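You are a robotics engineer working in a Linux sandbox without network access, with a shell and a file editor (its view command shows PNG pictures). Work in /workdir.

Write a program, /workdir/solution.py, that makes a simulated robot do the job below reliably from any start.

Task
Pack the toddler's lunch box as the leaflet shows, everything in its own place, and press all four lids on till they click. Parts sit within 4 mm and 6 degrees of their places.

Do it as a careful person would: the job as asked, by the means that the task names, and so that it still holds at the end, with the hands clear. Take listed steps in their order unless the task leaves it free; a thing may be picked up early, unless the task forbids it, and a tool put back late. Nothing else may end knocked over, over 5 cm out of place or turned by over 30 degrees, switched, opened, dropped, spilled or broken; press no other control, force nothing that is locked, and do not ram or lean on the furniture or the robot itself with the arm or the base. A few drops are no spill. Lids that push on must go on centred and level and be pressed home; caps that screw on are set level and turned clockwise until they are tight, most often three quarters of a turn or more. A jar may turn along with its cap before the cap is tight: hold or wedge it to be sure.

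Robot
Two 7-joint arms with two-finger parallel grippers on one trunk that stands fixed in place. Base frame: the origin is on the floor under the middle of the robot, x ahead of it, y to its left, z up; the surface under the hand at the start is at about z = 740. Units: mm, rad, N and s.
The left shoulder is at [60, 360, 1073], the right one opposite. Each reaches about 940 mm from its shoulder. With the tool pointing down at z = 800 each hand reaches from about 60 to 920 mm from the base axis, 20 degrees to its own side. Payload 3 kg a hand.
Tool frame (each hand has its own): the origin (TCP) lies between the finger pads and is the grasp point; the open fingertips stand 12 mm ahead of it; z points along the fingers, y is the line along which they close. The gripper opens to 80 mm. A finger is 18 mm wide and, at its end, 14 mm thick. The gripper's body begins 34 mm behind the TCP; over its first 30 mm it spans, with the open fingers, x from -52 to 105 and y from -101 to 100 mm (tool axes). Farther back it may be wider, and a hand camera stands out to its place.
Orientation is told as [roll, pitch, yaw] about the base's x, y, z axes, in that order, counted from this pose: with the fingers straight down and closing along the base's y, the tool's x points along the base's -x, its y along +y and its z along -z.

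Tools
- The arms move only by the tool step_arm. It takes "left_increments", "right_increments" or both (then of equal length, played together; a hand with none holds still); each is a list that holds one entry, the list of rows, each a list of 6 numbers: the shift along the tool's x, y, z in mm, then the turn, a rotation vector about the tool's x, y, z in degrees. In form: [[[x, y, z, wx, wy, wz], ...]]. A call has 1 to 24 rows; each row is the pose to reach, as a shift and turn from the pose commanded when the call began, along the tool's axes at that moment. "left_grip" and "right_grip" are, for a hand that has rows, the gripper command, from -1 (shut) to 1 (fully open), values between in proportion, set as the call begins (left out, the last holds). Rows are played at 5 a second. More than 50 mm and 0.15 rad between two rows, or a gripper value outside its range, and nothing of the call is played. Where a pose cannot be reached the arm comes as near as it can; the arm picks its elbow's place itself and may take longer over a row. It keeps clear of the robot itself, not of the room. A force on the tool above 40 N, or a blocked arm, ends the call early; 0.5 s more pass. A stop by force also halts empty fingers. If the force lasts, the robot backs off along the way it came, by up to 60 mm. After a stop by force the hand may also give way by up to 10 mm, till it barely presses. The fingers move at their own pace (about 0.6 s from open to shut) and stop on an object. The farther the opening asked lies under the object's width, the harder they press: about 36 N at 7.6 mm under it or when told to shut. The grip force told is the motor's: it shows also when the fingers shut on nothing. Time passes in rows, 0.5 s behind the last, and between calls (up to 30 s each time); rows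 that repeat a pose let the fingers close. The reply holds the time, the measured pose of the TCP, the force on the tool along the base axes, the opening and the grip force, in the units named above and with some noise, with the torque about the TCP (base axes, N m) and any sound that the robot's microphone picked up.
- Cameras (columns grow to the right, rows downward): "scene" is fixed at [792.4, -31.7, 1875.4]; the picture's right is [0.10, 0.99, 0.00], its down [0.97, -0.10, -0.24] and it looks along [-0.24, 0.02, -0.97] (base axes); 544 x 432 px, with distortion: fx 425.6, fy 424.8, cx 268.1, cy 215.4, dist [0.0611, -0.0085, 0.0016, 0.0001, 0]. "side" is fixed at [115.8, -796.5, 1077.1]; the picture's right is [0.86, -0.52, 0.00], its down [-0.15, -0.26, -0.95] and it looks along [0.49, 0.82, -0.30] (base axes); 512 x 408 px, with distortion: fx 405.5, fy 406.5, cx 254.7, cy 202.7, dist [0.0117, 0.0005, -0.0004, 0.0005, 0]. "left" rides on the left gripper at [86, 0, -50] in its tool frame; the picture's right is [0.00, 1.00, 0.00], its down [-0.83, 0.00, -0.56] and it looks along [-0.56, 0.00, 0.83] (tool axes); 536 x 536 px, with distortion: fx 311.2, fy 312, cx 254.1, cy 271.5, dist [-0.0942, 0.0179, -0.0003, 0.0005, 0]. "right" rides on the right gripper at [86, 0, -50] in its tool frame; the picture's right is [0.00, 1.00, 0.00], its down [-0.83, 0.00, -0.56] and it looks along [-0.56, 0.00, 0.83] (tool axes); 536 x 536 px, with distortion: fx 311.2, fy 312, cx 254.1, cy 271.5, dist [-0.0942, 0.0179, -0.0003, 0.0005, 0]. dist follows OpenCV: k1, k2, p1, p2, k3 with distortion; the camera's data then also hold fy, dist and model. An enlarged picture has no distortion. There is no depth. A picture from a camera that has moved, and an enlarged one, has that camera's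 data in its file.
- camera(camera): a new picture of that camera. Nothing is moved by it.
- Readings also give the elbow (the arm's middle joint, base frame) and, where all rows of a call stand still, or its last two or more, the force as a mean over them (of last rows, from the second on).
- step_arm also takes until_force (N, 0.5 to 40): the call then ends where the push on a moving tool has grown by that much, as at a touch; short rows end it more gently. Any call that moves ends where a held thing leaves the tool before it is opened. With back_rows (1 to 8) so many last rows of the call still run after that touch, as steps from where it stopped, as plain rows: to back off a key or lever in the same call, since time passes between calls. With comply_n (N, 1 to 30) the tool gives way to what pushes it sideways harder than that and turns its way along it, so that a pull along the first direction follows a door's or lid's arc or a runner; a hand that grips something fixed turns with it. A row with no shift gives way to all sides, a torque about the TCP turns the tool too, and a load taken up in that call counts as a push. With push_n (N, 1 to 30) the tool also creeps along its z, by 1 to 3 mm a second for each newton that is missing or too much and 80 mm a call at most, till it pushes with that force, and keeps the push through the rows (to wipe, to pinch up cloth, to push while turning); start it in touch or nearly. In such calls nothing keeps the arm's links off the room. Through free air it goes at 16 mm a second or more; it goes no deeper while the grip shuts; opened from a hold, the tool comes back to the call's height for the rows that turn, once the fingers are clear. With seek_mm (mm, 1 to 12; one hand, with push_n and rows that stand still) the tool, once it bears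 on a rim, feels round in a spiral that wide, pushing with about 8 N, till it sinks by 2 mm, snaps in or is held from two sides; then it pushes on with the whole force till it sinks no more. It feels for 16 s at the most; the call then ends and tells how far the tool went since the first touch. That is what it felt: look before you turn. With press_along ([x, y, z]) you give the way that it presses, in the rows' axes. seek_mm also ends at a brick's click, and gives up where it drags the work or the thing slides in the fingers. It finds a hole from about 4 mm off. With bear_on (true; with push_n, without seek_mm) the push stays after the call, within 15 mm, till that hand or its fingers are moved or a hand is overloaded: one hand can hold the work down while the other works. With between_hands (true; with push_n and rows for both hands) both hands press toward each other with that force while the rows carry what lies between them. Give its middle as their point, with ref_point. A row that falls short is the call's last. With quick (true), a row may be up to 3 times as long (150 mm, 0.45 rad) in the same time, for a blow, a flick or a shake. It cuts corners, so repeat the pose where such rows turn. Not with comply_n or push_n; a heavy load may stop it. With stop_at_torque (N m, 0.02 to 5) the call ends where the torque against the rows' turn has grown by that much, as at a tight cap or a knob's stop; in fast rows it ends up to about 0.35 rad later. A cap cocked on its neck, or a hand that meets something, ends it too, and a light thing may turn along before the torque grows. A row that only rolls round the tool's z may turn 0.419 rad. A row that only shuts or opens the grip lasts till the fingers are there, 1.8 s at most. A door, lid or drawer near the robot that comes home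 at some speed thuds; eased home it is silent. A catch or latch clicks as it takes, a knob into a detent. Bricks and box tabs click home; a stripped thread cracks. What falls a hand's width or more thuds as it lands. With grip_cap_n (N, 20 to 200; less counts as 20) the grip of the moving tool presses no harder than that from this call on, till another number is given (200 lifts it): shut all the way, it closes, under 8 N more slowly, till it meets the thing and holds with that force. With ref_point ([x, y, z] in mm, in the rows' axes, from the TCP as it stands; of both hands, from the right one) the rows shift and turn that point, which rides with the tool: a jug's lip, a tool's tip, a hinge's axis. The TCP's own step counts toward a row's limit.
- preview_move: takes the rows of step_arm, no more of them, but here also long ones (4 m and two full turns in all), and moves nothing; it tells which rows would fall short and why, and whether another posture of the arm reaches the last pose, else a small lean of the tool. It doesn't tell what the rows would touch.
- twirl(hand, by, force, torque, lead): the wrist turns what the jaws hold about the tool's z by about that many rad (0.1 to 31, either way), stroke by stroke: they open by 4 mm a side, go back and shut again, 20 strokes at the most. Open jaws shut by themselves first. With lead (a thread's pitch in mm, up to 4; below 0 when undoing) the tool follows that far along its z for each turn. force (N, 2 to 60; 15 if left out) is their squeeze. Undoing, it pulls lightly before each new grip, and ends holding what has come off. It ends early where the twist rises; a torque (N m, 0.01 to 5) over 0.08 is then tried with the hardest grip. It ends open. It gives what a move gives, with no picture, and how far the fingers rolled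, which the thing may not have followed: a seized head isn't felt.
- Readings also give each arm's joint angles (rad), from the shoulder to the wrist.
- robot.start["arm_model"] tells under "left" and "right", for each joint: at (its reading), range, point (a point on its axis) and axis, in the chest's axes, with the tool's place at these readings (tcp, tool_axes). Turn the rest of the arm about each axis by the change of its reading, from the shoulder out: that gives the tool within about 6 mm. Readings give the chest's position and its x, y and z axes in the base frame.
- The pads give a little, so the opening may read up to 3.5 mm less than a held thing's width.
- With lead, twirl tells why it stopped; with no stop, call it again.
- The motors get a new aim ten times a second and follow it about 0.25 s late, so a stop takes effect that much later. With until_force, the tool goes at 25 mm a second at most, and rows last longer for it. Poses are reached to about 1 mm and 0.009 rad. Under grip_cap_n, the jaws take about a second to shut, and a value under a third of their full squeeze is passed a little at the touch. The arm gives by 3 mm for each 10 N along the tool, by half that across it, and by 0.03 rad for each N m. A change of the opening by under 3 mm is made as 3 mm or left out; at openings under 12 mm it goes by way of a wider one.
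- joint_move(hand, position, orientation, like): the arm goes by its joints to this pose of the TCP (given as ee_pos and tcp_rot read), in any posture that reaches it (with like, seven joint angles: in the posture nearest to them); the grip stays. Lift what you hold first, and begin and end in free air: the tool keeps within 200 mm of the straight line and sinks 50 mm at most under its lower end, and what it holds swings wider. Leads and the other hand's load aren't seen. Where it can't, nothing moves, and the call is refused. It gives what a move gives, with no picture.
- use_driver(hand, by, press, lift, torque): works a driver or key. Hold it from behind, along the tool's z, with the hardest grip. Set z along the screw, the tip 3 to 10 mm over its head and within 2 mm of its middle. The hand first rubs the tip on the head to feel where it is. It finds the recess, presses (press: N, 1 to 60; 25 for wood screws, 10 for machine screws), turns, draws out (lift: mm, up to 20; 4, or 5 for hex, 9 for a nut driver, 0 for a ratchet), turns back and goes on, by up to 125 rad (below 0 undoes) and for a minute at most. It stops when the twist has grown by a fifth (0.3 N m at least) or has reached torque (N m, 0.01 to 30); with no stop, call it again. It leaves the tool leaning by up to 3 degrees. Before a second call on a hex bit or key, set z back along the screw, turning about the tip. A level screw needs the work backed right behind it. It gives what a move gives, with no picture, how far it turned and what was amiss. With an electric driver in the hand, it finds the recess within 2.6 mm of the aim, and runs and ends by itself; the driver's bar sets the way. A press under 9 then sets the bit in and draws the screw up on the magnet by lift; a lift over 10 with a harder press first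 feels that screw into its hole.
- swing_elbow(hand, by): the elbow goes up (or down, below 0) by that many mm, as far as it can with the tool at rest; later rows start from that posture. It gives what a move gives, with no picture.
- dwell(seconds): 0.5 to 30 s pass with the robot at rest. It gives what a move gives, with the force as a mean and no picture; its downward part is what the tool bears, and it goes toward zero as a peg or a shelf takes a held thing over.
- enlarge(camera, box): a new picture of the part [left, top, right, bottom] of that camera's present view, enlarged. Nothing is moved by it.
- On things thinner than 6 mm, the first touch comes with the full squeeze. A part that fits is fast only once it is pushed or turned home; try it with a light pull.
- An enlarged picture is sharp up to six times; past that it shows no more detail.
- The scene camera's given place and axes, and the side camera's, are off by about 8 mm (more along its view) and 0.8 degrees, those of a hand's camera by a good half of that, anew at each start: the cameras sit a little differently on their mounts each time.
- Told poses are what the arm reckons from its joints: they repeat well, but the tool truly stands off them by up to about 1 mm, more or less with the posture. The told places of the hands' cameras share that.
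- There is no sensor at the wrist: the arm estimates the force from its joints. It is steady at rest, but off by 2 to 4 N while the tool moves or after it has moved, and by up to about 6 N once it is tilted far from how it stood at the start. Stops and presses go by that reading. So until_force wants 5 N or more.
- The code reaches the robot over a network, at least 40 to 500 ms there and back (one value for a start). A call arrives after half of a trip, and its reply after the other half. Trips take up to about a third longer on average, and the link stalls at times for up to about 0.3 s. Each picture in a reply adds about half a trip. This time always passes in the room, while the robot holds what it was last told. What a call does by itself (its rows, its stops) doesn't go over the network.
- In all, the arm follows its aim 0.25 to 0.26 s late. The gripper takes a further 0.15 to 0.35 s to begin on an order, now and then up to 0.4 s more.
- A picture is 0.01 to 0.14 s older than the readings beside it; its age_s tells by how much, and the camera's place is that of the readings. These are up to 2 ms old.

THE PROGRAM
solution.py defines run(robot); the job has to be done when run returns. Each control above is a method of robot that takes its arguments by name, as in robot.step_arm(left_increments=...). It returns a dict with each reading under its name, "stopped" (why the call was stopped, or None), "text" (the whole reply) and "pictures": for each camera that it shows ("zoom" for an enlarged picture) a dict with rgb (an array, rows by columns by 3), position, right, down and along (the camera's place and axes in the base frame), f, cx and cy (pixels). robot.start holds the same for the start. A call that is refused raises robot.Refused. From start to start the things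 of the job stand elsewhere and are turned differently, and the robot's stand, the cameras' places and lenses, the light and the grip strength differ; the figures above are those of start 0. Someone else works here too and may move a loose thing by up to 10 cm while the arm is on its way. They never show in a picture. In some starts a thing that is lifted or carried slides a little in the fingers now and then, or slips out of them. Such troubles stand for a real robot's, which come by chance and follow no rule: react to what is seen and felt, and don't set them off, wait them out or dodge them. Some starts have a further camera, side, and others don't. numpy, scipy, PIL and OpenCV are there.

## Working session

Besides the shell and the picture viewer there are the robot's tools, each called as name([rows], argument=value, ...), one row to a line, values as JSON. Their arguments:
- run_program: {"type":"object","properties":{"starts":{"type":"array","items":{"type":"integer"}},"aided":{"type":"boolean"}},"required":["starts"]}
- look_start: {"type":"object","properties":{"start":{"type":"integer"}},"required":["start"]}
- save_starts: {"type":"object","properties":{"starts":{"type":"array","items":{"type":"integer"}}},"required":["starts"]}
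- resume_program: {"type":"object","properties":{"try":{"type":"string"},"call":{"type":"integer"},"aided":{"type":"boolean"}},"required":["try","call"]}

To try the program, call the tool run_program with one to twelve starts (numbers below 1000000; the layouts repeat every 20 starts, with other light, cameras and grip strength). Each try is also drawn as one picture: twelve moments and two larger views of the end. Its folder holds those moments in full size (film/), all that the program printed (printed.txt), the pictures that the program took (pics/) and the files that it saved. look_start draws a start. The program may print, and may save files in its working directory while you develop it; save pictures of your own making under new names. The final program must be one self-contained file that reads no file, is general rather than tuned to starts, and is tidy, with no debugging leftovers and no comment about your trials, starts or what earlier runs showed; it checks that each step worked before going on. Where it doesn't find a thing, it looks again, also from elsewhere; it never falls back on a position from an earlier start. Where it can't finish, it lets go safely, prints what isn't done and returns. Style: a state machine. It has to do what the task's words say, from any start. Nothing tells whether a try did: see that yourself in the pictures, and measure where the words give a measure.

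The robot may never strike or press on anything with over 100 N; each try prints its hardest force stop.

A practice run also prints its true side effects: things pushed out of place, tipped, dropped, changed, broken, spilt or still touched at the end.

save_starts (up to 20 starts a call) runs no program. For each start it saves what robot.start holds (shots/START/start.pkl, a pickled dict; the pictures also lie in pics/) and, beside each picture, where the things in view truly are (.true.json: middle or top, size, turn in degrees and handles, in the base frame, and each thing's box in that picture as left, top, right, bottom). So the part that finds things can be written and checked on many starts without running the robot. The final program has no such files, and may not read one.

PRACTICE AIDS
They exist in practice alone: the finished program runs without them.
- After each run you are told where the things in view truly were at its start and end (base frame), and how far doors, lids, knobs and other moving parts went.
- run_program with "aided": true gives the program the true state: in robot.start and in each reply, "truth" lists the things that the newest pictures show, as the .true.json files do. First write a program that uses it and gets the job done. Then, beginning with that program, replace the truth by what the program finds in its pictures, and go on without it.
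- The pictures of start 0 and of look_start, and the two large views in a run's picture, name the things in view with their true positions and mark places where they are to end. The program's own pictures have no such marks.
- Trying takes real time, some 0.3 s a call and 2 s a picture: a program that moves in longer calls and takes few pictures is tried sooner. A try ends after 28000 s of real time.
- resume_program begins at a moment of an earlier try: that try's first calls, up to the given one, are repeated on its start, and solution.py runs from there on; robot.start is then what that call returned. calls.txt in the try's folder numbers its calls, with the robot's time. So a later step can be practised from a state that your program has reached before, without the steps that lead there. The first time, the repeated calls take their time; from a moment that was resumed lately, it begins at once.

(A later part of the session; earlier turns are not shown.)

```bash
cd /workdir && cat src/g_packer.py
```

```text
# ----------------------------------------------------------------------------- the job

@dataclass(eq=False)
class Step:
    kind: Kind
    place: np.ndarray       # in the box's frame


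NEAR, FAR, CELLS = -51.5, 15.5, (-54.5, 14.5, 83.5)
STEPS = [
    Step(LONG_DIVIDER, level(-18, 14.5, FLOOR, QUARTER)),
    Step(SHORT_DIVIDER, level(-18, -20, FLOOR)), Step(SHORT_DIVIDER, level(-18, 49, FLOOR)),
    *(Step(pot, level(FAR, cell, FLOOR)) for pot, cell in zip(POTS, CELLS)),
    *(Step(POT_LID, level(FAR, cell, 36.5)) for cell in CELLS),
    Step(MUFFIN, level(NEAR, CELLS[1], FLOOR)),
    Step(RICE_CAKE, level(NEAR, CELLS[0], FLOOR)), Step(SANDWICH, level(NEAR, CELLS[2], FLOOR)),
    Step(RICE_CAKE, level(NEAR, CELLS[0], FLOOR + 16)), Step(SANDWICH, level(NEAR, CELLS[2], FLOOR + 22)),
    Step(FORK, level(66.5, -58.75, FLOOR, -QUARTER)), Step(SPOON, level(66.5, 58.75, FLOOR, -QUARTER)),
    Step(ICE_PACK, level(-18, -103, FLOOR)),
    Step(COVER, level(0, 0, 47, QUARTER)),
]


class Packer:
    """The state machine. Each state is a method that returns the next state, or raises a Fault."""

    MOST_FAULTS, MOST_STATES, MOST_DRAGS = 10, 150, 4      # in one step

    def __init__(self, robot):
        self.robot, self.bench = robot, Bench(robot)
        self.todo, self.flaws = list(STEPS), {}
        self.uppermost = {}                 # for each compartment, the step and the plan of its last part
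        self.plan = None
        self.taken = self.in_hand = None    # the held part's frame in the tool frame, at first and at present
        self.last_seen = None               # the middle of a part that has to be looked for
        self.ill_seated = False             # whether that part has to be lifted and set anew
        self.box_drawn = False
        self.faults = self.states = self.drags = 0

    def run(self):
        state = self.find_box
        while state:
            self.states += 1
            if self.faults > self.MOST_FAULTS or self.states > self.MOST_STATES:
                state = self.finish
            try:
                state = state()
            except Exception as fault:      # a Fault, a refused call, or a fit that broke down
                print(f"{self.kind.name}: {fault}")
                self.faults += 1
                state = self.recover

    @property
    def kind(self):
        return self.todo[0].kind

    @property
    def candidates(self):
        """The loose parts that would do for the present step; one that has fallen into the box has to come first."""
        things = [thing for thing in self.bench.loose if thing.kind is self.kind]
        return [thing for thing in things if covers(self.bench.box.footprint, thing.middle)] or things

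    @property
    def arm(self):
        return self.plan.arm

    @property
    def load(self):
        return apply(self.in_hand, skin(self.kind))

    @property
    def place(self):
        """Where the present step's part belongs."""
        return self.bench.box.frame @ self.todo[0].place

    @property
    def pot(self):
        """The pot that is nearest to the present step's place."""
        return min((thing for thing in self.bench.packed if thing.kind in POTS), key=lambda pot: gap(pot.frame, self.place))

    @property
    def goal(self):
        """Where the part is set down: in its place, but a pot's lid where the pot really stands."""
        if self.kind is POT_LID:
            return level(*self.pot.frame[:2, 3], self.place[2, 3])
        return self.place

    @property
    def stack(self):
        """The part that has been set, after the piece of food that it lies on, if there is one."""
        return [thing for thing in self.bench.packed
                if thing is self.plan.thing or thing.kind is self.kind and gap(thing.frame, self.place) < 30]

    @property
    def target(self):
        """Where that part is best dragged. Stacked pieces move as one, so each gets half of their stagger."""
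        frame = self.plan.thing.frame
        stagger = inverse(nearest_equal(self.kind, self.stack[0].frame, frame)) @ frame
        return nearest_equal(self.kind, self.place, frame) @ level(*stagger[:2, 3] / 2, 0, yaw_of(stagger) / 2)

    # ---- getting to know the table

    def find_box(self):
        bench, views = self.bench, []
        for x, y, arm in product((520, 380, 680), (120, 380), bench.arms):
            views += bench.tour(arm, [tool((x, y * arm.side, 1080), 0)])
            found = search(BOX, views)
            if found and found[0].trust > 0.3:
                bench.box = found[0]
                return self.survey
        raise Fault("the box is not to be seen")

    def survey(self):
        """Calibrates each hand's camera on the box, and finds all the things."""
        bench, views = self.bench, []
        for arm in bench.arms:
            over_box = [tool((*bench.box.middle[:2], z), yaw * arm.side * DEG) @ pose((25, 0, 0))
                        for yaw, z in ((60, 1000), (-20, 960), (-105, 1000))]
            own = bench.tour(arm, bench.stations(arm) + over_box)
            bench.calibrate(arm, own, own[-3:])
            views += own
        bench.loose = discover(bench.missing(), views, bench.things)
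        bench.ground = cv2.convexHull(np.vstack([thing.footprint for thing in bench.things]))
        if any(bench.missing().values()):
            bench.sweep(40)
        return self.find

    def find(self):
        if not self.todo:
            return self.finish
        bench, self.plan = self.bench, None
        if not self.candidates and self.last_seen is not None and self.faults % 2:
            arm = min(bench.arms, key=lambda arm: np.linalg.norm(arm.shoulder - self.last_seen))
            bench.loose += filter(None, [bench.seek_dropped(arm, self.kind, self.last_seen, self.goal)])
        if not self.candidates:
            bench.sweep((0, -50, 50)[self.faults % 3])
        return self.choose

    def choose(self):
        bench = self.bench
        plans = [Planner(bench.arms, bench.things, thing, self.goal).best() if not thing.overturned
                 else passing(bench.arms, bench.things, thing, self.goal) if self.kind in DIVIDERS
                 else righting(bench.arms, bench.things, thing) for thing in self.candidates]
        self.plan = min(filter(None, plans), key=lambda plan: plan.cost, default=None)
        return self.approach if self.plan and self.plan.pick.cost < 25 else self.make_room

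    def make_room(self):
        """Draws the box aside, once in the job at most, if it is what makes a part hard to take."""
        bench = self.bench
        for thing in () if self.box_drawn else self.candidates:
            way = giving_way(bench.arms, bench.things, thing)
            if way:
                self.plan, self.box_drawn = None, bench.drag(way, 0)
                if self.box_drawn:
                    bench.move_box(way.goal)
                bench.keep_track(bench.look_down(way.arm, bench.box))
                return self.choose
        return self.approach if self.plan else self.improvise

    def improvise(self):
        """A long part that has been dropped and offers no proper hold is pinched out, to be taken anew."""
        bench = self.bench
        plans = (plucking(bench.arms, bench.things, thing) for thing in self.candidates if thing.perched and self.kind in LONG)
        self.plan = next(filter(None, plans), None)
        return self.approach if self.plan else self.draw_clear

    def draw_clear(self):
        """Drags a part from where it is too far or too hemmed in to be taken, a little more firmly each time."""
        bench = self.bench
        self.drags += 1
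        for thing in self.candidates:
            way = self.drags <= self.MOST_DRAGS and clearing(bench.arms, bench.things, thing, bench.ground)
            if way and bench.relocate(thing, [bench.look_down(way.arm, thing)]):
                way = clearing(bench.arms, bench.things, thing, bench.ground)
                if way and bench.drag(way, self.drags):
                    thing.frame = way.goal
                    bench.relocate(thing, [bench.look_down(way.arm, thing)])
                    return self.choose
            bench.loose.remove(thing)
            self.last_seen = thing.middle
        self.drags = 0
        raise Fault("there is none that a hand can take")

    # ---- taking a part

    def approach(self):
        bench, plan, arm = self.bench, self.plan, self.arm
        height = max(80, 0.7 * self.kind.size[0])
        try:
            bench.travel(arm, arm.within_reach(shifted(plan.pick.tool, UP * height)), plan.pick.opening)
        except Fault:
            arm.handicap += 30
            raise
        views = [bench.look(arm)]
        if not bench.relocate(plan.thing, views):
            if plan.thing.overturned:
                return self.take_again("it no longer lies as it did")
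            views += bench.tour(arm, [shifted(plan.pick.tool, UP * 200)])
            if not bench.relocate(plan.thing, views):
                return self.take_again("it is no longer where it was")
        bench.review(plan.thing, views[0])
        return self.close_in if plan.adapt_pick(Terrain(bench.things)) else self.choose

    def close_in(self):
        """A last look, with the fingertips just above the part."""
        bench, plan, arm, thing = self.bench, self.plan, self.arm, self.plan.thing
        terrain = Terrain(bench.things)
        height = max(clear_height(plan.pick.tool, opening, None, terrain) for opening in (0, plan.pick.opening))
        hover = raised_to(plan.pick.tool, height)
        if arm.move(arm.within_reach(raised_to(hover, max(arm.pose[2, 3], height))), hover, step=25,
                    opening=plan.pick.opening):
            arm.handicap += 30
            raise Fault("the hand does not get to it")
        prior = close_to(thing.frame, thing.kind.middle, (0.7, 0.7, 0.3, 0.003, 0.003, 0.02))
        found = fit(thing.kind, thing.frame, [bench.look(arm)], prior, (4, 2.5, 1.5), bench.screens(thing))
        if found.score < 0.3:
            raise Fault("it is not under the hand")
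        thing.frame = found.frame
        return self.grasp if plan.adapt_pick(Terrain(bench.things)) else self.choose

    def grasp(self):
        plan, arm, hold = self.plan, self.arm, self.plan.hold
        arm.move(raised_to(plan.pick.tool, arm.pose[2, 3]), opening=plan.pick.opening)
        arm.move(plan.pick.tool, step=5, until_force=7)
        if np.linalg.norm(arm.pose[:3, 3] - plan.pick.tool[:3, 3]) > 3:
            raise Fault("the fingers met something on their way down")
        if hold.thin:
            arm.move(shifted(plan.pick.tool, -UP * 4.5), step=1, until_force=5)
        offset = apply(inverse(arm.pose), plan.pick.tool[:3, 3] - UP * plan.pick.fall) * (1, 0, 1)
        if hold.soft:
            arm.grip(hold.width + 1)
        arm.grip(hold.squeeze, settle=hold.soft)
        if not ((hold.soft or arm.holds()) and 0.3 * hold.width < arm.opening < 1.1 * hold.width + 1.5):
            raise Fault("the jaws did not get hold of it")
        self.taken = self.in_hand = pose(offset) @ inverse(plan.grasp)
        self.drags = 0
        self.bench.loose.remove(plan.thing)
        return self.carry

    # ---- bringing it to its place

    def holding(self):
        """Whether the part is in the jaws: as they feel, or, for soft food that hardly presses back, as it looks."""
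        bench, arm, soft = self.bench, self.arm, self.plan.hold.soft
        return arm.holds(soft) or soft and bench.load_in_hand(
            arm, self.kind, arm.pose @ self.taken, bench.look(arm)).score > (0.7 if self.kind is RICE_CAKE else 0.55)

    def carry(self):
        bench, arm = self.bench, self.arm
        bench.rise(arm, self.load)
        if not self.holding():
            raise Fault("it did not come up with the hand")
        if self.kind is POT_LID and self.faults and self.plan.spot is None:     # its pot may have been shifted
            bench.go(arm, shifted(self.plan.place.tool, UP * 120), load=self.load)
            bench.measure(self.pot, [bench.look(arm)])
        bench.go(arm, shifted(self.plan.place.tool, UP * 12), load=self.load)
        if not self.holding():
            raise Fault("it slipped out of the fingers")
        return self.aim

    def aim(self):
        """Measures the part in the hand and the box beneath it."""
        bench, plan, arm = self.bench, self.plan, self.arm
        view = bench.look(arm)
        held = bench.load_in_hand(arm, self.kind, arm.pose @ self.taken, view)
        if held.score < 0.25 and plan.spot is None:
            raise Fault("it is not to be seen in the hand")
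        self.in_hand = inverse(arm.pose) @ held.frame if held.score > 0.25 else self.taken
        if plan.onward:
            return self.hand_over
        if (self.kind in (RICE_CAKE, SANDWICH) and plan.spot is None and self.faults < 2
                and angle_between(self.in_hand, self.taken) > 8 * DEG):     # askew, it would shift the piece beneath
            self.faults += 1
            plan.set_aside(inverse(self.in_hand), bench.things, bench.arms)
            return self.carry
        if plan.spot is not None:
            goals = [(shifted(plan.place.tool, -UP * plan.place.fall) @ inverse(plan.grasp), 0.0)]
        else:
            if self.kind is not COVER and not bench.follow_box(view, [held]):
                bench.go(arm, arm.within_reach(raised_to(arm.pose, 1000)), load=self.load)
                bench.seek_box(bench.look(arm))
            goals = equals(self.kind, self.goal)
        place = best_place(arm, self.kind, goals, inverse(self.in_hand), Terrain(bench.things), plan.place.tool)
        if place.cost == np.inf and plan.spot is None:
            raise Fault("its place is out of reach")
        if place.cost == np.inf:
            return self.lower
        plan.grasp, plan.place = inverse(self.in_hand), place
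        if gap(place.tool, arm.pose) > 12 or angle_between(place.tool, arm.pose) > 12 * DEG or arm.pose[2, 3] > 990:
            return self.carry
        return self.lower

    def hand_over(self):
        """The other hand takes the part by its faces, and the first one draws back."""
        bench, giver, onward = self.bench, self.arm, self.plan.onward
        taker, grip = onward.arm, giver.pose @ self.in_hand @ onward.grasp
        bench.go(taker, grip @ ASIDE, 56)
        if not taker.move(grip @ BACK, grip, step=8, until_force=8):
            taker.grip(0)
        taken = taker.holds()
        leaving = giver if taken else taker
        if taken:
            self.plan, self.taken, self.in_hand = onward, inverse(onward.grasp), inverse(onward.grasp)
        leaving.grip(56)
        leaving.move(leaving.pose @ BACK, leaving.pose @ ASIDE, step=12)
        bench.park(leaving)
        if not taken:
            raise Fault("the other hand did not get hold of it")
        return self.carry

    def lower(self):
        arm, place, hold = self.arm, self.plan.place, self.plan.hold
        arm.clicked = False
        for _ in range(2):
            arm.move(raised_to(place.tool, arm.pose[2, 3]))
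        beyond = -1.0 * (place.fall < 1) if hold.soft else 3.0 * (place.fall < 0.5)
        if self.holding() and not arm.move(shifted(place.tool, UP * 5), step=5, until_force=8):
            arm.move(shifted(place.tool, -UP * beyond), step=2, until_force=8)
        if not self.holding():
            raise Fault("it slipped out of the fingers")
        if self.plan.pinch:
            return self.release
        if self.kind in DIVIDERS and self.plan.spot is not None:
            return self.regrip
        slack = 22 if self.kind in DIVIDERS else 3.5
        if arm.pose[2, 3] > place.tool[2, 3] + slack and (self.plan.spot is None or self.faults < 4):
            raise Fault("it does not go down into its place")
        return self.press_cover if self.kind is COVER and self.plan.spot is None else self.release

    def regrip(self):
        """Takes a new hold of a divider that stands on the table between the fingers, since it may have slid in them."""
        plan, arm = self.plan, self.arm
        stand = raised_to(Thing(self.kind, arm.pose @ self.in_hand).straightened, plan.spot[2, 3])
        plan.grasp, plan.spot, self.in_hand = inverse(self.taken), None, self.taken
        plan.place = best_place(arm, self.kind, equals(self.kind, self.goal), plan.grasp, Terrain(self.bench.things))
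        arm.grip(plan.hold.release)
        arm.move(stand @ plan.grasp, step=5, until_force=7)
        arm.grip(plan.hold.squeeze)
        return self.carry

    def release(self):
        bench, plan, arm, thing = self.bench, self.plan, self.arm, self.plan.thing
        left = Thing(self.kind, shifted(arm.pose, -UP * plan.place.fall) @ self.in_hand)
        righted = self.kind in CUTLERY and thing.overturned and not left.overturned
        arm.grip(plan.hold.release + 14 * (left.overturned or bool(plan.pinch)))
        self.in_hand, thing.perched = None, plan.spot is None
        thing.frame = self.goal if plan.spot is None else left.straightened
        (bench.packed if plan.spot is None else bench.loose).append(thing)
        arm.move(shifted(arm.pose, UP * 45), step=12)
        if plan.pinch:
            return self.take_again("it has been laid aside")
        if righted and self.faults < 4:
            bench.side_up(arm, thing)
            self.faults += thing.overturned
        if self.kind is COVER and plan.spot is not None:
            bench.keep_track(bench.look_down(arm, bench.box))
        return self.placed() if plan.spot is None else self.find

    def placed(self):
        """The state that follows once the part has come to its place."""
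        return self.press_lid if self.kind is POT_LID else self.press_divider if self.kind in DIVIDERS else self.check

    # ---- pressing home and checking

    def touch_top(self, aside=0.0):
        """Sets the shut fingertips on the middle of the part; returns how much too high its top stands."""
        arm = self.arm
        top = tool(apply(self.goal, (0, aside, self.kind.size[2] + FINGERTIP)), yaw_of(arm.pose @ DOWN))
        self.bench.go(arm, shifted(top, UP * 12), 0)
        arm.move(shifted(top, UP * 12), step=8, until_force=8)
        arm.move(shifted(top, -UP * 6), step=2, until_force=6)
        return arm.pose[2, 3] - top[2, 3]

    def press_divider(self):
        excess = self.touch_top(aside=6)
        self.bench.rise(self.arm)
        return self.check if excess < 2.5 else self.take_again("it stands too high")

    def press_lid(self):
        arm = self.arm
        if self.touch_top() < 6:
            arm.call([STILL] * 10, push_n=28)
            if not arm.clicked:
                arm.call([STILL] * 14, push_n=30)
        self.bench.rise(arm)
        return self.check if arm.clicked else self.take_again("it did not click")

    def press_cover(self):
        arm = self.arm
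        for _ in range(2):
            arm.call([STILL] * 14, push_n=30)
            if arm.clicked:
                arm.move(shifted(arm.pose, UP * 9), step=3)
                return self.release
        raise Fault("it did not click")

    def take_again(self, reason):
        """The state that follows when the part does not sit as it should."""
        print(f"{self.kind.name}: {reason}")
        self.faults += 1
        (self.bench.packed if self.plan.thing in self.bench.packed else self.bench.loose).remove(self.plan.thing)
        self.last_seen, self.ill_seated = self.plan.thing.middle, self.kind in (POT_LID, *DIVIDERS)
        return self.seek_dropped

    def check(self):
        """Measures from above whether the part sits in its place."""
        bench, arm, thing = self.bench, self.arm, self.plan.thing
        view = bench.look_down(arm, thing)
        if self.kind is not COVER:
            bench.keep_track(view)
        before = thing.frame
        if bench.measure(thing, [view]) < 0.75 and bench.measure(
                thing, [view, bench.look_down(arm, thing, QUARTER)]) < CREDIBLE:
            return self.take_again("it is not to be seen in its place")
        for lower in self.stack[:-1] if self.drags else ():
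            lower.frame = thing.frame @ inverse(before) @ lower.frame
        shift = max(gap(self.place, part.frame) for part in self.stack)
        angle = max(angle_between(nearest_equal(self.kind, self.place, part.frame), part.frame) for part in self.stack)
        if self.kind in DIVIDERS:
            aside = abs(apply(inverse(self.place), thing.frame[:3, 3])[1])
            if aside > 3.5 or shift > 10 or angle > 4 * DEG:
                return self.take_again("it is not in its slots")
        elif self.kind is not COVER:
            if self.drags < self.MOST_DRAGS and (shift > 2.2 + 0.2 * self.drags and gap(self.target, thing.frame) > 1
                                                 or angle > 4.2 * DEG and angle_between(self.target, thing.frame) > 2 * DEG):
                return self.nudge
            self.flaws.pop(self.todo[0], None)
            if shift > 4 or angle > 6 * DEG:
                self.flaws[self.todo[0]] = f"{self.kind.name} ({shift:.0f} mm, {angle / DEG:.0f} degrees off)"
        return self.next_step

    def nudge(self):
        """Drags the part to its place, a little more firmly each time."""
        bench, thing = self.bench, self.plan.thing
        terrain = Terrain([other for other in bench.things if other is not thing])
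        self.drags += 1
        for arm in sorted(bench.arms, key=lambda arm: arm is not self.arm):
            way = best_drag(arm, thing, self.target, terrain)
            if way:
                if bench.drag(way, self.drags - 1):
                    break
                return self.take_again("it has not gone down into its place")
        return self.check

    def next_step(self):
        step = self.todo.pop(0)
        self.faults = self.states = self.drags = 0
        self.last_seen = None
        for arm in self.bench.arms:
            arm.handicap = 0.0
        if self.todo and self.kind is COVER:
            return self.inspect
        if step.kind not in DIVIDERS:
            self.uppermost[tuple(step.place[:2, 3])] = step, self.plan
        return self.find

    def inspect(self):
        """Before the box is shut, a part that has been pushed aside since it was set is checked once more."""
        bench, arm, self.plan = self.bench, self.arm, None
        views = [bench.look_down(arm, bench.box, swivel) for swivel in (0, QUARTER)]
        bench.keep_track(views[-1])
        while self.uppermost:
            step, plan = self.uppermost.popitem()[1]
            place, thing = bench.box.frame @ step.place, plan.thing
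            if bench.measure(thing, views) > 0.5 and (
                    gap(place, thing.frame) > 3
                    or angle_between(nearest_equal(step.kind, place, thing.frame), thing.frame) > 5.5 * DEG):
                self.todo.insert(0, step)
                self.plan = plan
                return self.check
        return self.find

    # ---- when something went wrong, and at the end

    def recover(self):
        bench = self.bench
        if not bench.loose and not bench.packed and not self.plan:
            return self.survey if bench.box and self.faults % 2 else self.find_box
        if not self.plan:
            return self.find
        arm = self.arm
        if self.in_hand is None:
            arm.grip(max(self.plan.pick.opening, arm.opening))
            bench.rise(arm)
            return self.placed() if self.plan.thing in bench.packed else self.find
        if not self.holding():
            self.last_seen, self.ill_seated = apply(arm.pose @ self.in_hand, self.kind.middle), False
            self.in_hand = None
            bench.rise(arm)
            return self.seek_dropped
        if self.faults % 3 == 0 or self.kind in (COVER, *DIVIDERS) and gap(arm.pose, self.place) < 70:
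            self.plan.set_aside(inverse(self.in_hand), bench.things, bench.arms)
        return self.carry

    def seek_dropped(self):
        """Looks for a part that has left the fingers, first where it did so, then where it was taken."""
        bench, plan, arm = self.bench, self.plan, self.arm
        found = Thing(self.kind, self.goal, perched=True)
        if not (self.kind in CUTLERY and gap(pose(self.last_seen), self.goal) < 25
                and bench.measure(found, [bench.look_down(arm, found)]) > CREDIBLE):
            found = bench.seek_dropped(arm, self.kind, self.last_seen, self.goal)
        if not found and gap(pose(self.last_seen), plan.thing.frame) > 80:
            found = bench.seek_dropped(arm, self.kind, plan.thing.middle, self.goal)
        if not found:
            return self.find
        if self.kind in CUTLERY and not (covers(bench.box.footprint, found.middle) and found.middle[2] < TABLE + 40):
            bench.side_up(arm, found)
        place = nearest_equal(self.kind, self.goal, found.frame)
        if (self.ill_seated or self.kind is COVER or np.linalg.norm(place[:3, 3] - found.frame[:3, 3]) > 12
                or angle_between(place, found.frame) > 25 * DEG):
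            bench.loose.append(found)
            return self.find
        plan.thing, found.frame = found, level(*found.frame[:2, 3], place[2, 3], yaw_of(found.frame))
        bench.packed.append(found)
        return self.placed()

    def finish(self):
        """Puts down what is still held, clears the hands, and says how the job stands."""
        bench = self.bench
        if self.in_hand is not None:
            with suppress(Fault, self.robot.Refused):
                self.plan.set_aside(inverse(self.in_hand), bench.things, bench.arms)
                self.carry()
            with suppress(self.robot.Refused):
                arm = self.arm
                arm.move(raised_to(arm.pose, TABLE + FINGERTIP), step=5, until_force=6)
                arm.grip(self.plan.hold.release)
                bench.rise(arm)
        for arm in bench.arms:
            with suppress(Fault, self.robot.Refused):
                bench.park(arm)
        left = [*self.flaws.values(), *(step.kind.name for step in self.todo)]
        print("Not done: " + ", ".join(left) if left else "The lunch box is packed and shut.")


def run(robot):
    Packer(robot).run()
```

```bash
cd /workdir && cat lg.py q8.py; sed -n 275,305p src/e_plan.py; tail -40 runs/078_start387/printed.txt; ls runs/078_start387
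```

```text
import glob,pickle,os,time,sys
exec(''.join(open(f).read() for f in sorted(glob.glob('/workdir/src/*.py'))))
from data import pic; from m import montage
np.set_printoptions(precision=1,suppress=True,linewidth=200)
_s=open('/workdir/vt.py').read(); exec(_s[_s.index('def draw'):_s.index('def boxtruth')]); exec(_s[_s.index('KIND={'):_s.index('def standing')])
N={k.name:k for k in KINDS}
class Log:
    def __init__(s,d):
        s.d=glob.glob('/workdir/runs/'+d+'*')[0]; z=pickle.load(open(s.d+'/log.pkl','rb'))
        s.V={v['n']:v for v in z['views']}; s.fits=z['fits']; s.snaps=z['snaps']; s.cal=None
        if s.snaps: s.cal=dict(zip(('left','right'),s.snaps[min(s.snaps)]['arms']))
        f=sorted(glob.glob(s.d+'/pics/*.png'),key=lambda x:int(os.path.basename(x).split('_')[0])); f=[x for x in f if not os.path.basename(x).startswith('000')]
        f=[x for x in f if 'zoom' not in x]; s.files=dict(zip(sorted(s.V),f[-len(s.V):])); s.Z=sorted(z.get('zooms') or {})
    def view(s,n):
        v=s.V[n]; m,b=s.cal[v['arm']] if s.cal else (v['mount'],v['balance'])
        w=View(pic(s.files[n]),v['tool'],v['opening'],m,b); w.n=n; return w
    def things(s,n): return [Thing(N[k],f) for k,f,p in s.V[n]['things']]
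    def true(s,n,kind,near=None):
        c=[t for t in s.V[n]['truth'] if KIND.get(t['name']) is kind]
        if near is not None: c=[min(c,key=lambda t:np.linalg.norm(near-t['centre']))]
        return c
    def survey(s): return [s.view(n) for n,v in s.V.items() if v['state']=='survey']
def plot(things,name,area=((300,-600),(1059,600)),k=0.9,marks=()):
    T=Terrain(things); h=T.heights[0].copy()
    for p in marks:
        q=(p[:,:2]-WORK_AREA[0]).astype(int).clip(0,np.array(h.shape)-1); h[q[:,0],q[:,1]]=200
    a=(np.array(area)-WORK_AREA[0]).astype(int); im=h[a[0,0]:a[1,0],a[0,1]:a[1,1]][::-1,::-1]
    im=cv2.applyColorMap(np.clip(im*3.5,0,255).astype(np.uint8),cv2.COLORMAP_TURBO)
    cv2.imwrite(name,cv2.resize(im,None,fx=k,fy=k,interpolation=cv2.INTER_NEAREST))
def fake_arms(): return [Arm(None,n,{n+'_ee_pos':[400,300*s,1000],n+'_tcp_rot':[0,0,0]}) for n,s in (('left',1),('right',-1))]
def world(s): return [Thing(BOX,s['box'])]+[Thing(N[k],f) for k,f in s['loose']+s['packed']]
def zoom(L,n):
    z=pickle.load(open(L.d+'/log.pkl','rb'))['zooms']; v=L.V[n-1]; m,b=(v['mount'],v['balance'])
    return View(z[n],v['tool'],v['opening'],m,b)
from lg import *
cases=pickle.load(open('flat.pkl','rb'))[:5]
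for d in ('076_start360','076_start361','076_start362','076_start365','076_start368','076_start369'):
    L=Log(d); txt=open(L.d+'/dbg.txt').read().split('\n')
    k=next(i for i,l in enumerate(txt) if 'none that a hand' in l); f=[l for l in txt[:k] if l.startswith('FIND')][-1]; n=int(f.split('#')[1].split()[0])
    kind=LONG_DIVIDER if 'long' in txt[k] else SHORT_DIVIDER
    c=[(m,x) for m in L.V if m<=n+12 for x in L.things(m) if x.kind is kind and x.overturned]
    s=L.snaps[n]; W=[x for x in world(s) if not(x.kind is kind and x.overturned)]
    if c: t=c[-1][1]
    else:
        ns=[m for m,v in L.V.items() if v['state']=='seek_dropped' and m<=n][-3:]; V=[L.view(m) for m in ns]
        tr=[x for x in L.true(ns[-1],kind) if x['tilt']>40][0]
        t=tumbled(kind,V,L.things(ns[-1]),around(np.array(tr['centre']),150)); t.frame=notched(t,V)
    print(d,n,t.middle,t.frame[:3,0],t.roll,t.leans)
    W=W+[t]
    cases.append((d,[(x.kind.name,x.frame) for x in W],s['todo']))
    plot(W,'/tmp/p%d.png'%(len(cases)-5),area=((380,-450),(1000,450)),k=0.6,marks=[apply(t.frame,surface(t.kind.solids,1))])
pickle.dump(cases,open('flat2.pkl','wb'))
ims=[cv2.imread('/tmp/p%d.png'%i) for i in (1,2,3,4,5,6)]
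cv2.imwrite('a.png',np.vstack([np.hstack(ims[i:i+2]) for i in (0,2,4)]))
            tips = fingers[fingers[:, 2] < fingers[:, 2].min() + 0.5].mean(0)
            hand = shifted(hand, apply(top, (along, aside, 0)) - tips)
            ends = hand, goal @ inverse(start) @ hand
            cost = strain(arm, ends[0], arm.pose) + strain(arm, ends[1]) + abs(aside)
            if cost < np.inf and min(terrain.hand_room(end, opening, 0) for end in ends) > 2:
                cramped = min(terrain.hand_room(end, opening) for end in ends) < 2
                rocking = abs(hand[:3, 0] @ heading) * (kind is MUFFIN)     # unless a finger is ahead and one behind
                cost += 100 * cramped + 150 * rocking
                options.append((cost, Drag(arm, goal, *ends, opening, HOLDS[kind].bite, pace)))
        if options:
            return min(options, key=lambda option: option[0])[1]
    return None


def handy(arms, thing, terrain, lean=25 * DEG):
    """Whether a hand that leans by less than this can take a thing with ease."""
    return any(best_pick(arm, thing, grasp, terrain).cost < 25 for arm in arms for grasp, _ in grasps(thing.kind, thing.roll)
               if tilt_of(thing.straightened @ grasp @ DOWN) < lean)


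def clearing(arms, things, thing, ground):
    """The shortest Drag that brings a thing to where a hand can take it without leaving the ground, or None."""
    def blocked(frame):
        placed = apply(frame, skin(kind))
        return np.sum(placed[:, 2] < terrain.under(placed, 0) - 1.5)

    kind, terrain = thing.kind, Terrain([other for other in things if other is not thing])
    foot, on_edge = rolled(thing.frame, kind, -thing.roll), kind is ICE_PACK and not thing.roll
    slides = thing.roll and tilt_of(foot) < 12 * DEG if kind in DIVIDERS else kind not in POTS and tilt_of(foot) < 5 * DEG
    for distance, heading in product(range(20, 141, 20), range(0, 360, 180 if on_edge else 30) if slides else ()):
        along = turn((0, 0, yaw_of(foot) + heading * DEG))[:, 0]
calls.txt
dbg.txt
film
film.png
log.pkl
pics
printed.txt
solution.py
```

```bash
cd /workdir && cat src/f_bench.py; cat src/b_shapes.py
```

```text
# ----------------------------------------------------------------------------- the bench

def around(point, radius):
    return np.clip(point[:2] + np.array([[-radius], [radius]]), *WORK_AREA)


def on_table(frame):
    return level(*frame[:2, 3], TABLE, yaw_of(frame))


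class Bench:
    """What is known of the things on the table, and the means to look at them and to move over them."""

    def __init__(self, robot):
        self.robot, self.readings = robot, dict(robot.start)
        self.arms = [Arm(robot, name, self.readings) for name in ("left", "right")]
        self.box, self.loose, self.packed = None, [], []
        self.ground = None      # the outline round where the things stood at first: that much is surely table

    @property
    def things(self):
        return ([self.box] if self.box else []) + self.loose + self.packed

    def missing(self):
        """How many things of each kind are not accounted for."""
        return {kind: kind.count - sum(thing.kind is kind for thing in self.things) for kind in KINDS}

    def screens(self, thing):
        return [other for other in self.things if other is not thing and other.kind not in (BOARD, LEAFLET)
                and gap(other.frame, thing.frame) < 150 + other.kind.size[0] / 2]

    def go(self, arm, goal, opening=None, load=None):
        """Takes a hand and the points of its load to the goal, or above it, well over all that may stand about."""
        widest = max(arm.opening, opening or 0)
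        stop = arm.move(*route(arm, goal, widest, load, Terrain(self.things, RIM)), opening=opening)
        if stop:
            raise Fault(f"the {arm.name} hand was stopped on its way: {stop}")

    def rise(self, arm, load=None):
        """Lifts a hand straight up till it and its load are over all that may stand about."""
        height = clear_height(arm.pose, arm.opening, load, Terrain(self.things, RIM))
        if height > arm.pose[2, 3]:
            arm.move(raised_to(arm.pose, height), step=12)

    def park(self, arm):
        """Takes a hand home; by its joints if the arm is wound too far for a straight way."""
        try:
            if np.linalg.norm(arm.pose[:3, 3] - arm.home[:3, 3]) > 20:
                self.go(arm, arm.home, 80)
        except Fault:
            if arm.wound < 0.9:
                raise
        if arm.wound > 0.45:
            arm.unwind()

    def travel(self, arm, goal, opening):
        """As go for an empty hand, once the other arm is out of the way."""
        self.park(self.arms[arm is self.arms[0]])
        if arm.wound > 0.9:
            self.park(arm)
        self.go(arm, goal, opening)

    def look(self, arm):
        reply = self.robot.camera(camera=arm.name)
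        self.readings.update(reply)
        return View(reply["pictures"][arm.name], arm.pose, arm.opening, arm.mount, arm.balance)

    def tour(self, arm, stations):
        """Views from each of these tool poses."""
        views = []
        for station in stations:
            self.travel(arm, arm.within_reach(station), 80)
            views.append(self.look(arm))
        return views

    def look_down(self, arm, thing, swivel=0.0):
        """A view of a thing from close above, with the hand swivelled by so much from how it stands."""
        yaw = yaw_of(arm.pose @ DOWN) - np.copysign(swivel, arm.twist(arm.pose))
        return self.tour(arm, [tool((*thing.middle[:2], 950), yaw) @ pose((-35, 0, 0))])[0]

    def drag(self, way, firmness):
        """Draws a thing along with the fingertips on its top; returns False if its top stands too high."""
        arm, bite = way.arm, UP * (way.bite + 0.5 * min(firmness, 3))
        self.travel(arm, shifted(way.start, UP * 12), way.opening)
        too_high = (arm.move(shifted(way.start, UP * 12), step=8, until_force=8)
                    or arm.move(shifted(way.start, UP * 3), step=4, until_force=5))
        if not too_high:
            arm.move(shifted(way.start, -bite), shifted(way.end, -bite), step=way.pace)
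        self.rise(arm)
        return not too_high

    def stations(self, arm, shift=0.0):
        """Tool poses from which an arm's camera covers its half of the table."""
        x = self.box.middle[0] + shift
        return [tool((max(x + dx, 310), y * arm.side, 1080), 0) for dx, y in ((-190, 420), (60, 420), (60, 140), (-190, 140))]

    def sweep(self, shift):
        """Looks over the whole table again for what is missing."""
        views = [view for arm in self.arms for view in self.tour(arm, self.stations(arm, shift))]
        self.loose += discover(self.missing(), views, self.things)

    def circle(self, arm, point):
        """Views of a point from three sides."""
        yaw = arm.bearing(point) - arm.side * 45 * DEG
        return self.tour(arm, [tool((*point[:2], 960), yaw + arm.side * extra * DEG) for extra in (80, 0, -80)])

    def calibrate(self, arm, views, close_views):
        """Finds the colour cast and the true pose of an arm's camera, and with them the box."""
        arm.balance = table_colour(views)
        for view in views:
            view.rebalance(arm.balance)
        for start in [self.box] + search(BOX, close_views, area=around(self.box.middle, 280)):
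            mount, found = calibrate(views, on_table(start.frame))
            if found.score > 0.75:
                arm.mount, self.box.frame = mount, facing(found.frame, close_views)
                return
        raise Fault("the box is not to be made out")

    def move_box(self, frame):
        change, self.box.frame = frame @ inverse(self.box.frame), frame
        for thing in self.packed:
            thing.frame = change @ thing.frame

    def follow_box(self, view, screens=()):
        """Fits the box near where it was; returns whether the view bears it out."""
        prior = close_to(self.box.frame, np.zeros(3), (1, 1, 0.3, 0.001, 0.001, 0.01))
        found = fit(BOX, self.box.frame, [view], prior, (3, 2, 1.5), screens)
        if found.score < 0.6:
            farther = fit(BOX, self.box.frame, [view], prior, (8, 6, 4, 2.5, 1.5), screens)
            found = farther if farther.score > found.score + 0.08 else found
        if found.score > 0.4:
            self.move_box(on_table(found.frame))
        return found.score > 0.4

    def keep_track(self, view):
        if not self.follow_box(view):
            self.seek_box(view)

    def seek_box(self, view):
        """Finds the box after it has been moved."""
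        found = search(BOX, [view], area=around(self.box.middle, 280))
        if not found or found[0].trust < CREDIBLE:
            raise Fault("the box is not to be seen")
        yaw = yaw_of(self.box.frame)
        self.move_box(level(*found[0].frame[:2, 3], TABLE, yaw + wrap(yaw_of(found[0].frame) - yaw, np.pi)))

    def measure(self, thing, views):
        """Fits a thing that sits level in the box; returns how well the views bear it out."""
        prior, screens = close_to(thing.frame, thing.kind.middle, (5, 5, 0.5, 0.005, 0.005, 0.1)), self.screens(thing)
        if thing.kind in (SANDWICH, RICE_CAKE, *CUTLERY):
            views = [view.brightened() for view in views]
            found = fit(crown(thing.kind), thing.frame, views, prior, (8, 5, 4, 3.5), screens)
        else:
            found = fit(thing.kind, thing.frame, views, prior, (8, 5, 3, 2, 1.5), screens)
        if found.score > CREDIBLE:
            thing.frame = raised_to(found.frame, thing.frame[2, 3])
        return found.score

    def relocate(self, thing, views):
        """Finds a loose thing where it was or, failing that, nearby; returns whether it did."""
        others = [other for other in self.things if other is not thing]
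        supports = [other for other in others if other.kind in SUPPORTS]
        reaches = (6, 4, 2.5, 1.5)
        if thing.perched or thing.overturned and not thing.roll:    # on its end, it shows little of its turn
            prior = close_to(thing.frame, thing.kind.middle, (1.5, 1.5, 0.3, 0.001, 0.001, 0.02))
            found = fit(thing.kind, thing.frame, views, prior, reaches, self.screens(thing))
        else:
            found = settle(thing.kind, thing.straightened, views, supports, self.screens(thing), reaches)
        if thing.leans:
            prior = resting(thing.kind, thing.frame, 2.0, 0.1)
            leaning = fit(thing.kind, thing.frame, views, prior, reaches, self.screens(thing))
            found = leaning if leaning.score > found.score + 0.03 else found
        if found.score < 0.55 and not thing.overturned:
            nearby = discover({thing.kind: 1}, views, others, around(thing.middle, 120 + thing.kind.size[0] / 2))
            found = max([found] + nearby, key=lambda candidate: candidate.trust)
        if found.score > 0.4:
            thing.frame = found.frame
        return found.score > 0.4

    def seek_dropped(self, arm, kind, point, place):
        """The thing of this kind that has landed near a point on its way to a place, or None."""
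        views, area = self.circle(arm, point), around(point, 110 + kind.size[0] / 2)
        if covers(self.box.footprint, point, 40):
            self.follow_box(views[1])
        found = tumbled(kind, views, self.things, area)
        plain = discover({kind: 1}, views, self.things, area)
        if kind in DIVIDERS and found.overturned:
            found.frame = notched(found, views)
            plain = [settle(kind, found.straightened, views, [thing for thing in self.loose if thing.kind in SUPPORTS])]
        if kind is ICE_PACK and found.overturned:
            found.frame = labelled(found, views)
        if plain and plain[0].score > found.score - 0.06:
            found = plain[0]
            found.perched = apply(found.frame, kind.points)[:, 2].min() > TABLE + BOARD.size[2] + 3
        if HOLDS[kind].soft and gap(pose(point), place) < 100:      # shaded there, food hardly stands out
            shaded = Thing(kind, place, perched=True)
            if self.measure(shaded, views) > max(found.score, 0.5):
                return shaded
        return found if found.score > CREDIBLE else None

    def peer(self, arm, thing, heading):
        """An enlarged view of a thing, slanting down on it from the side that lies this way."""
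        stations = [tool((*thing.middle[:2], 850), heading + np.pi + extra * DEG) @ pose((45, 0, 0)) for extra in (0, 25, -25)]
        self.travel(arm, arm.within_reach(next(filter(arm.reaches, stations), stations[0])), 80)
        view = self.look(arm)
        pixels = view.project(apply(thing.frame, thing.kind.points))[0]
        box = np.clip([pixels.min(0) - 20, pixels.max(0) + 20], 0, view.limit)
        reply = self.robot.enlarge(camera=arm.name, box=[int(edge) for edge in box.ravel()])
        return View(reply["pictures"]["zoom"], arm.pose, arm.opening, arm.mount, arm.balance)

    def side_up(self, arm, thing):
        """Finds which way up a piece of cutlery lies; from above, its back looks much like its face."""
        along, screens = np.arctan2(thing.frame[1, 0], thing.frame[0, 0]), self.screens(thing)
        views = [self.peer(arm, thing, along + side) for side in (QUARTER, -QUARTER)]
        starts = [rolled(thing.frame, thing.kind, k * QUARTER) for k in range(4)]
        fits = [fit(thing.kind, start, views, resting(thing.kind, start, 3, 0.05), (6, 4, 2.5, 1.5, 1, 0.7), screens)
                for start in starts]
        best = max(fits, key=lambda found: found.score + snugness(found, views, screens) - 0.03 * found.overturned)
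        if best.score > CREDIBLE:
            thing.frame = best.frame

    def review(self, thing, view):
        """Notices neighbours of a thing that are no longer where they were."""
        for other in self.screens(thing):
            if other in self.loose and other.kind not in SUPPORTS:
                found = fit(other.kind, other.frame, [view], resting(other.kind, other.frame), (4, 2), self.screens(other))
                if found.seen > 50 and found.score < 0.25:
                    self.relocate(other, [view])

    def load_in_hand(self, arm, kind, frame, view):
        """Fits a thing that was taken in this frame; it may since have slid down or swung between the pads."""
        shape = gripped(kind, arm.opening)
        pads, jaws = apply(inverse(frame), view.tool[:3, 3]), view.tool[:3, 1]
        ahead = unit(np.cross(jaws, UP))
        axes = np.c_[ahead, jaws, np.cross(ahead, jaws)]
        roll = 0.03 if HOLDS[kind].soft or kind is ICE_PACK else 0.003
        across = 0.1 if kind is COVER else 1        # the jaws centre it better than its few edges in view can tell
        best = fit(shape, frame, [view], close_to(frame, pads, (1, across, 0.4, roll, 0.005, 0.003), axes), (4, 2.5, 1.5))
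        to_beat = best.score + (0.2 if kind is RICE_CAKE else 0.12)
        for slide, swing in ((3, 0), (8, 0), (4, 14), (4, -14), (4, 30), (4, -30)):
            if to_beat < (1 if slide < 4 else 0.7):
                start = moved(frame, np.r_[-slide * axes[:, 2], swing * DEG * jaws], pads)
                prior = close_to(start, pads, (1, across, 3, max(roll, 0.01), 0.08, 0.01), axes)
                found = fit(shape, start, [view], prior, (10, 7, 4, 2.5, 1.5))
                if found.score > to_beat:
                    best, to_beat = found, found.score + 0.05
        return best


# ----------------------------------------------------------------------------- the parts

def ring(length, width, radius, z, steps=6):
    """A rectangle with round corners (a circle if the radius is half its size) at height z."""
    angles = np.linspace(0, np.pi / 2, steps)
    corners = []
    for quarter, (sx, sy) in enumerate([(1, 1), (-1, 1), (-1, -1), (1, -1)]):
        a = angles + quarter * np.pi / 2
        corners.append(np.c_[sx * (length / 2 - radius) + radius * np.cos(a),
                             sy * (width / 2 - radius) + radius * np.sin(a), np.full(steps, z)])
    return np.vstack(corners)


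def circle(radius, z):
    return ring(2 * radius, 2 * radius, radius, z, 13)


def slab(length, width, height, corner, edge, at=(0, 0, 0)):
    """Surface points of an upright block or disc with rounded edges, its foot at `at`."""
    rings = []
    for angle in np.linspace(0, np.pi / 2, 4):
        inset, rise = edge * (1 - np.cos(angle)), edge * (1 - np.sin(angle))
        for z in (rise, height - rise):
            rings.append(ring(length - 2 * inset, width - 2 * inset, max(corner - inset, 0), z,
                              13 if corner > 10 else 4))
    return np.vstack(rings) + at


def block(x, y, z):
    """The eight corners of a block given by its extents."""
    return np.array([(a, b, c) for a in x for b in y for c in z], float)


def lying(points, rotation):
    """The frame of a body that is turned by a rotation vector and rests on the level z = 0."""
    frame = pose(rotation=turn(rotation))
    placed = apply(frame, points)
    return shifted(frame, -np.r_[(placed.min(0) + placed.max(0))[:2] / 2, placed[:, 2].min()])


@dataclass(eq=False)
class Kind:
    """A sort of thing. Its frame stands in the middle of its foot, x along its length."""
    name: str
    colour: str
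    symmetry: int                               # equal turns about z; 0 for round
    hulls: list                                 # convex bodies that show: (points, colour)
    faces: list = field(default_factory=list)   # flat faces, anticlockwise: (points, colour)
    solids: list = None                         # convex bodies that hide things and stop the hand
    count: int = 1
    falls: tuple = ()                           # turns to the other ways in which it may be lying
    tumbles: tuple = ()                         # and to those in which it may land when dropped

    def __post_init__(self):
        self.solids = self.solids or [points for points, _ in self.hulls]
        self.points = np.vstack([points for points, _ in self.hulls])
        self.centres = [(points.min(0) + points.max(0)) / 2 for points, _ in self.hulls]
        self.size = np.ptp(self.points, axis=0)
        self.middle = np.array([0, 0, self.size[2] / 2])
        self.rests = [np.eye(4)] + [lying(self.points, np.array(fall) * DEG) for fall in self.falls]
        self.landings = self.rests + [lying(self.points, np.array(fall) * DEG) for fall in self.tumbles]


def gripped(kind, opening):
    """A thing as it looks in the jaws.

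    Soft food is squeezed, a rice cake's top merges with its side, and the long divider's sides mirror the box.
    """
    if kind is LONG_DIVIDER:
        return Kind(kind.name, kind.colour, kind.symmetry, [(kind.points, "mirroring lime")])
    scale = (1, min((opening + 1) / kind.size[1], 1) if kind in FOOD else 1, 1)
    hulls, faces = ([(points * scale, colour) for points, colour in parts] for parts in (kind.hulls, kind.faces))
    return Kind(kind.name, kind.colour, kind.symmetry, hulls, [] if kind is RICE_CAKE else faces)


def crown(kind):
    """A thing as it looks in a compartment, where its sides are in the dark."""
    colour = "reddish" if kind in CUTLERY else kind.colour
    tops = [(points[points[:, 2] > points[:, 2].max() - 2], colour) for points, _ in kind.hulls]
    return Kind(kind.name, colour, kind.symmetry, tops)


def make_pot(colour):
    body = np.vstack([circle(21.8, 0), circle(23, 3.5), circle(25, 38)])
    return Kind(f"{colour} pot", colour, 0, [(body, colour)], tumbles=([0, 87, 0],))


def make_disc(name, diameter, height, edge, count):
    return Kind(name, "white", 0, [(slab(diameter, diameter, height, diameter / 2, edge), "white")],
                [(circle(diameter / 2 - 0.15, height - 0.7 * edge), "white")], count=count)


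def make_divider(name, colour, length, count):
    body = np.vstack([ring(length - 8, 3.4, 0, 0, 1), ring(length, 3.4, 0, 5, 1), ring(length, 3.4, 0, 36, 1)])
    return Kind(name, colour, 2, [(body, colour)], count=count, tumbles=([90, 0, 0],))


def make_cutlery(name, colour, head):
    handle = slab(62, 16.5, 15.5, 3.3, 3.3, (-21, 0, 0))
    return Kind(name, colour, 1, [(handle, colour), (head, colour)], tumbles=([90, 0, 0], [0, -90, 0]))


def make_sandwich():
    jam = np.array([[25, -22, 9.7], [25, 22, 9.7], [25, 22, 14], [25, -22, 14]])
    faces = [(apply(level(0, 0, 0, k * np.pi / 2), jam), "jam") for k in range(4)]
    return Kind("sandwich", "bread", 4, [(slab(50, 50, 22, 3, 2.5), "bread")], faces, count=2)


def make_muffin():
    dome = [circle(25.3 * np.cos(a), 25.5 + 16 * np.sin(a)) for a in np.radians([0, 15, 30, 45, 60, 75, 88])]
    case = np.vstack([circle(17.8, 0), circle(24.3, 25.3)])
    return Kind("muffin", "brown", 0, [(np.vstack(dome), "brown"), (case, "white")], falls=([0, 75, 0],))


def make_box():
    body = np.vstack([ring(172, 238, 5, 1.3), ring(172, 238, 5, RIM - 1), ring(170.6, 236.6, 4.4, RIM)])
    walls = [block((s * 83, s * 86), (-119, 119), (0, RIM)) for s in (-1, 1)]
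    walls += [block((-86, 86), (s * 116, s * 119), (0, RIM)) for s in (-1, 1)]
    return Kind("lunch box", "blue", 1, [(body, "blue")], solids=walls + PARTITIONS)


def make_cover():
    plate = block((-122.8, 122.8), (-90, 90), (0, 13))
    return Kind("box lid", "lime", 2, [(slab(245.5, 180, 13, 8, 5), "lime")],
                solids=[plate, block((-45, 45), (-7, 7), (13, 38))])


def make_leaflet():
    """It leans back from its foot, along its own y."""
    sheet = np.array([(x, 150 * k, 2 + 265 * k) for x in (-210.5, 210.5) for k in (0, 1)])
    steps = [block((-208, 208), (2.5 * k + 4, 155), (0, 4.5 * k + 4.5)) for k in range(60)]
    return Kind("leaflet", "white", 1, [(sheet, "white")], solids=steps)


FLOOR, RIM, SLOTS = 4.0, 56.0, (-36, 0, 36)
PARTITIONS = [block((47, 50), (-116, 116), (0, 40)), block((-83, 47), (-90, -87), (0, 40)),
              block((50, 83), (-1.5, 1.5), (0, 40))]
BOX, COVER, LEAFLET = make_box(), make_cover(), make_leaflet()
BOARD = Kind("cutting board", "wood", 2, [(slab(250, 165, 10, 4, 3), "wood")])
RACK = Kind("rack", "tan", 2, [(slab(170, 106, 6, 1, 1), "tan")],
            solids=[block((-85, 85), (-53, 53), (0, 6))] + [
                block((-50, 50), (y + s * 3, y + s * 9), (0, 17)) for y in SLOTS for s in (-1, 1)])
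LONG_DIVIDER = make_divider("long divider", "lime", 201, 1)
SHORT_DIVIDER = make_divider("short divider", "yellow", 128, 2)
NOTCHES = {LONG_DIVIDER: [(x, 0, z) for x in (-34.5, 34.5) for z in range(22, 35, 2)],
           SHORT_DIVIDER: [(0, 0, z) for z in range(2, 15, 2)]}
ORANGE_POT, GREEN_POT, PURPLE_POT = (make_pot(colour) for colour in ("orange", "green", "purple"))
POT_LID = make_disc("pot lid", 56.7, 11.3, 1.5, 3)
RICE_CAKE = make_disc("rice cake", 50, 16, 2.8, 2)
SANDWICH, MUFFIN = make_sandwich(), make_muffin()
FORK = make_cutlery("fork", "pink", slab(29.6, 21.7, 4, 1.5, 1.5, (37, 0, 4.65)))
SPOON = make_cutlery("spoon", "red", np.vstack([circle(8.4, 3.5), circle(12, 8.7)]) * (1.18, 1, 1) + (37.3, 0, 0))
END_FOR_END = level(-42, 0, 0, np.pi)       # leaves the handle where it is, with the head at its other end
ICE_PACK = Kind("ice pack", "ice", 2, [(slab(118.3, 20.2, 45.6, 3.7, 3.7), "ice")], tumbles=([90, 0, 0], [0, -90, 0]))
SUPPORTS, DIVIDERS = (BOARD, RACK), (LONG_DIVIDER, SHORT_DIVIDER)
POTS, FOOD, CUTLERY = (ORANGE_POT, GREEN_POT, PURPLE_POT), (RICE_CAKE, SANDWICH, MUFFIN), (FORK, SPOON)
LONG = (*DIVIDERS, *CUTLERY, ICE_PACK)
PARTS = (*LONG, *POTS, POT_LID, *FOOD)
KINDS = (BOX, LEAFLET, COVER) + SUPPORTS + PARTS
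```

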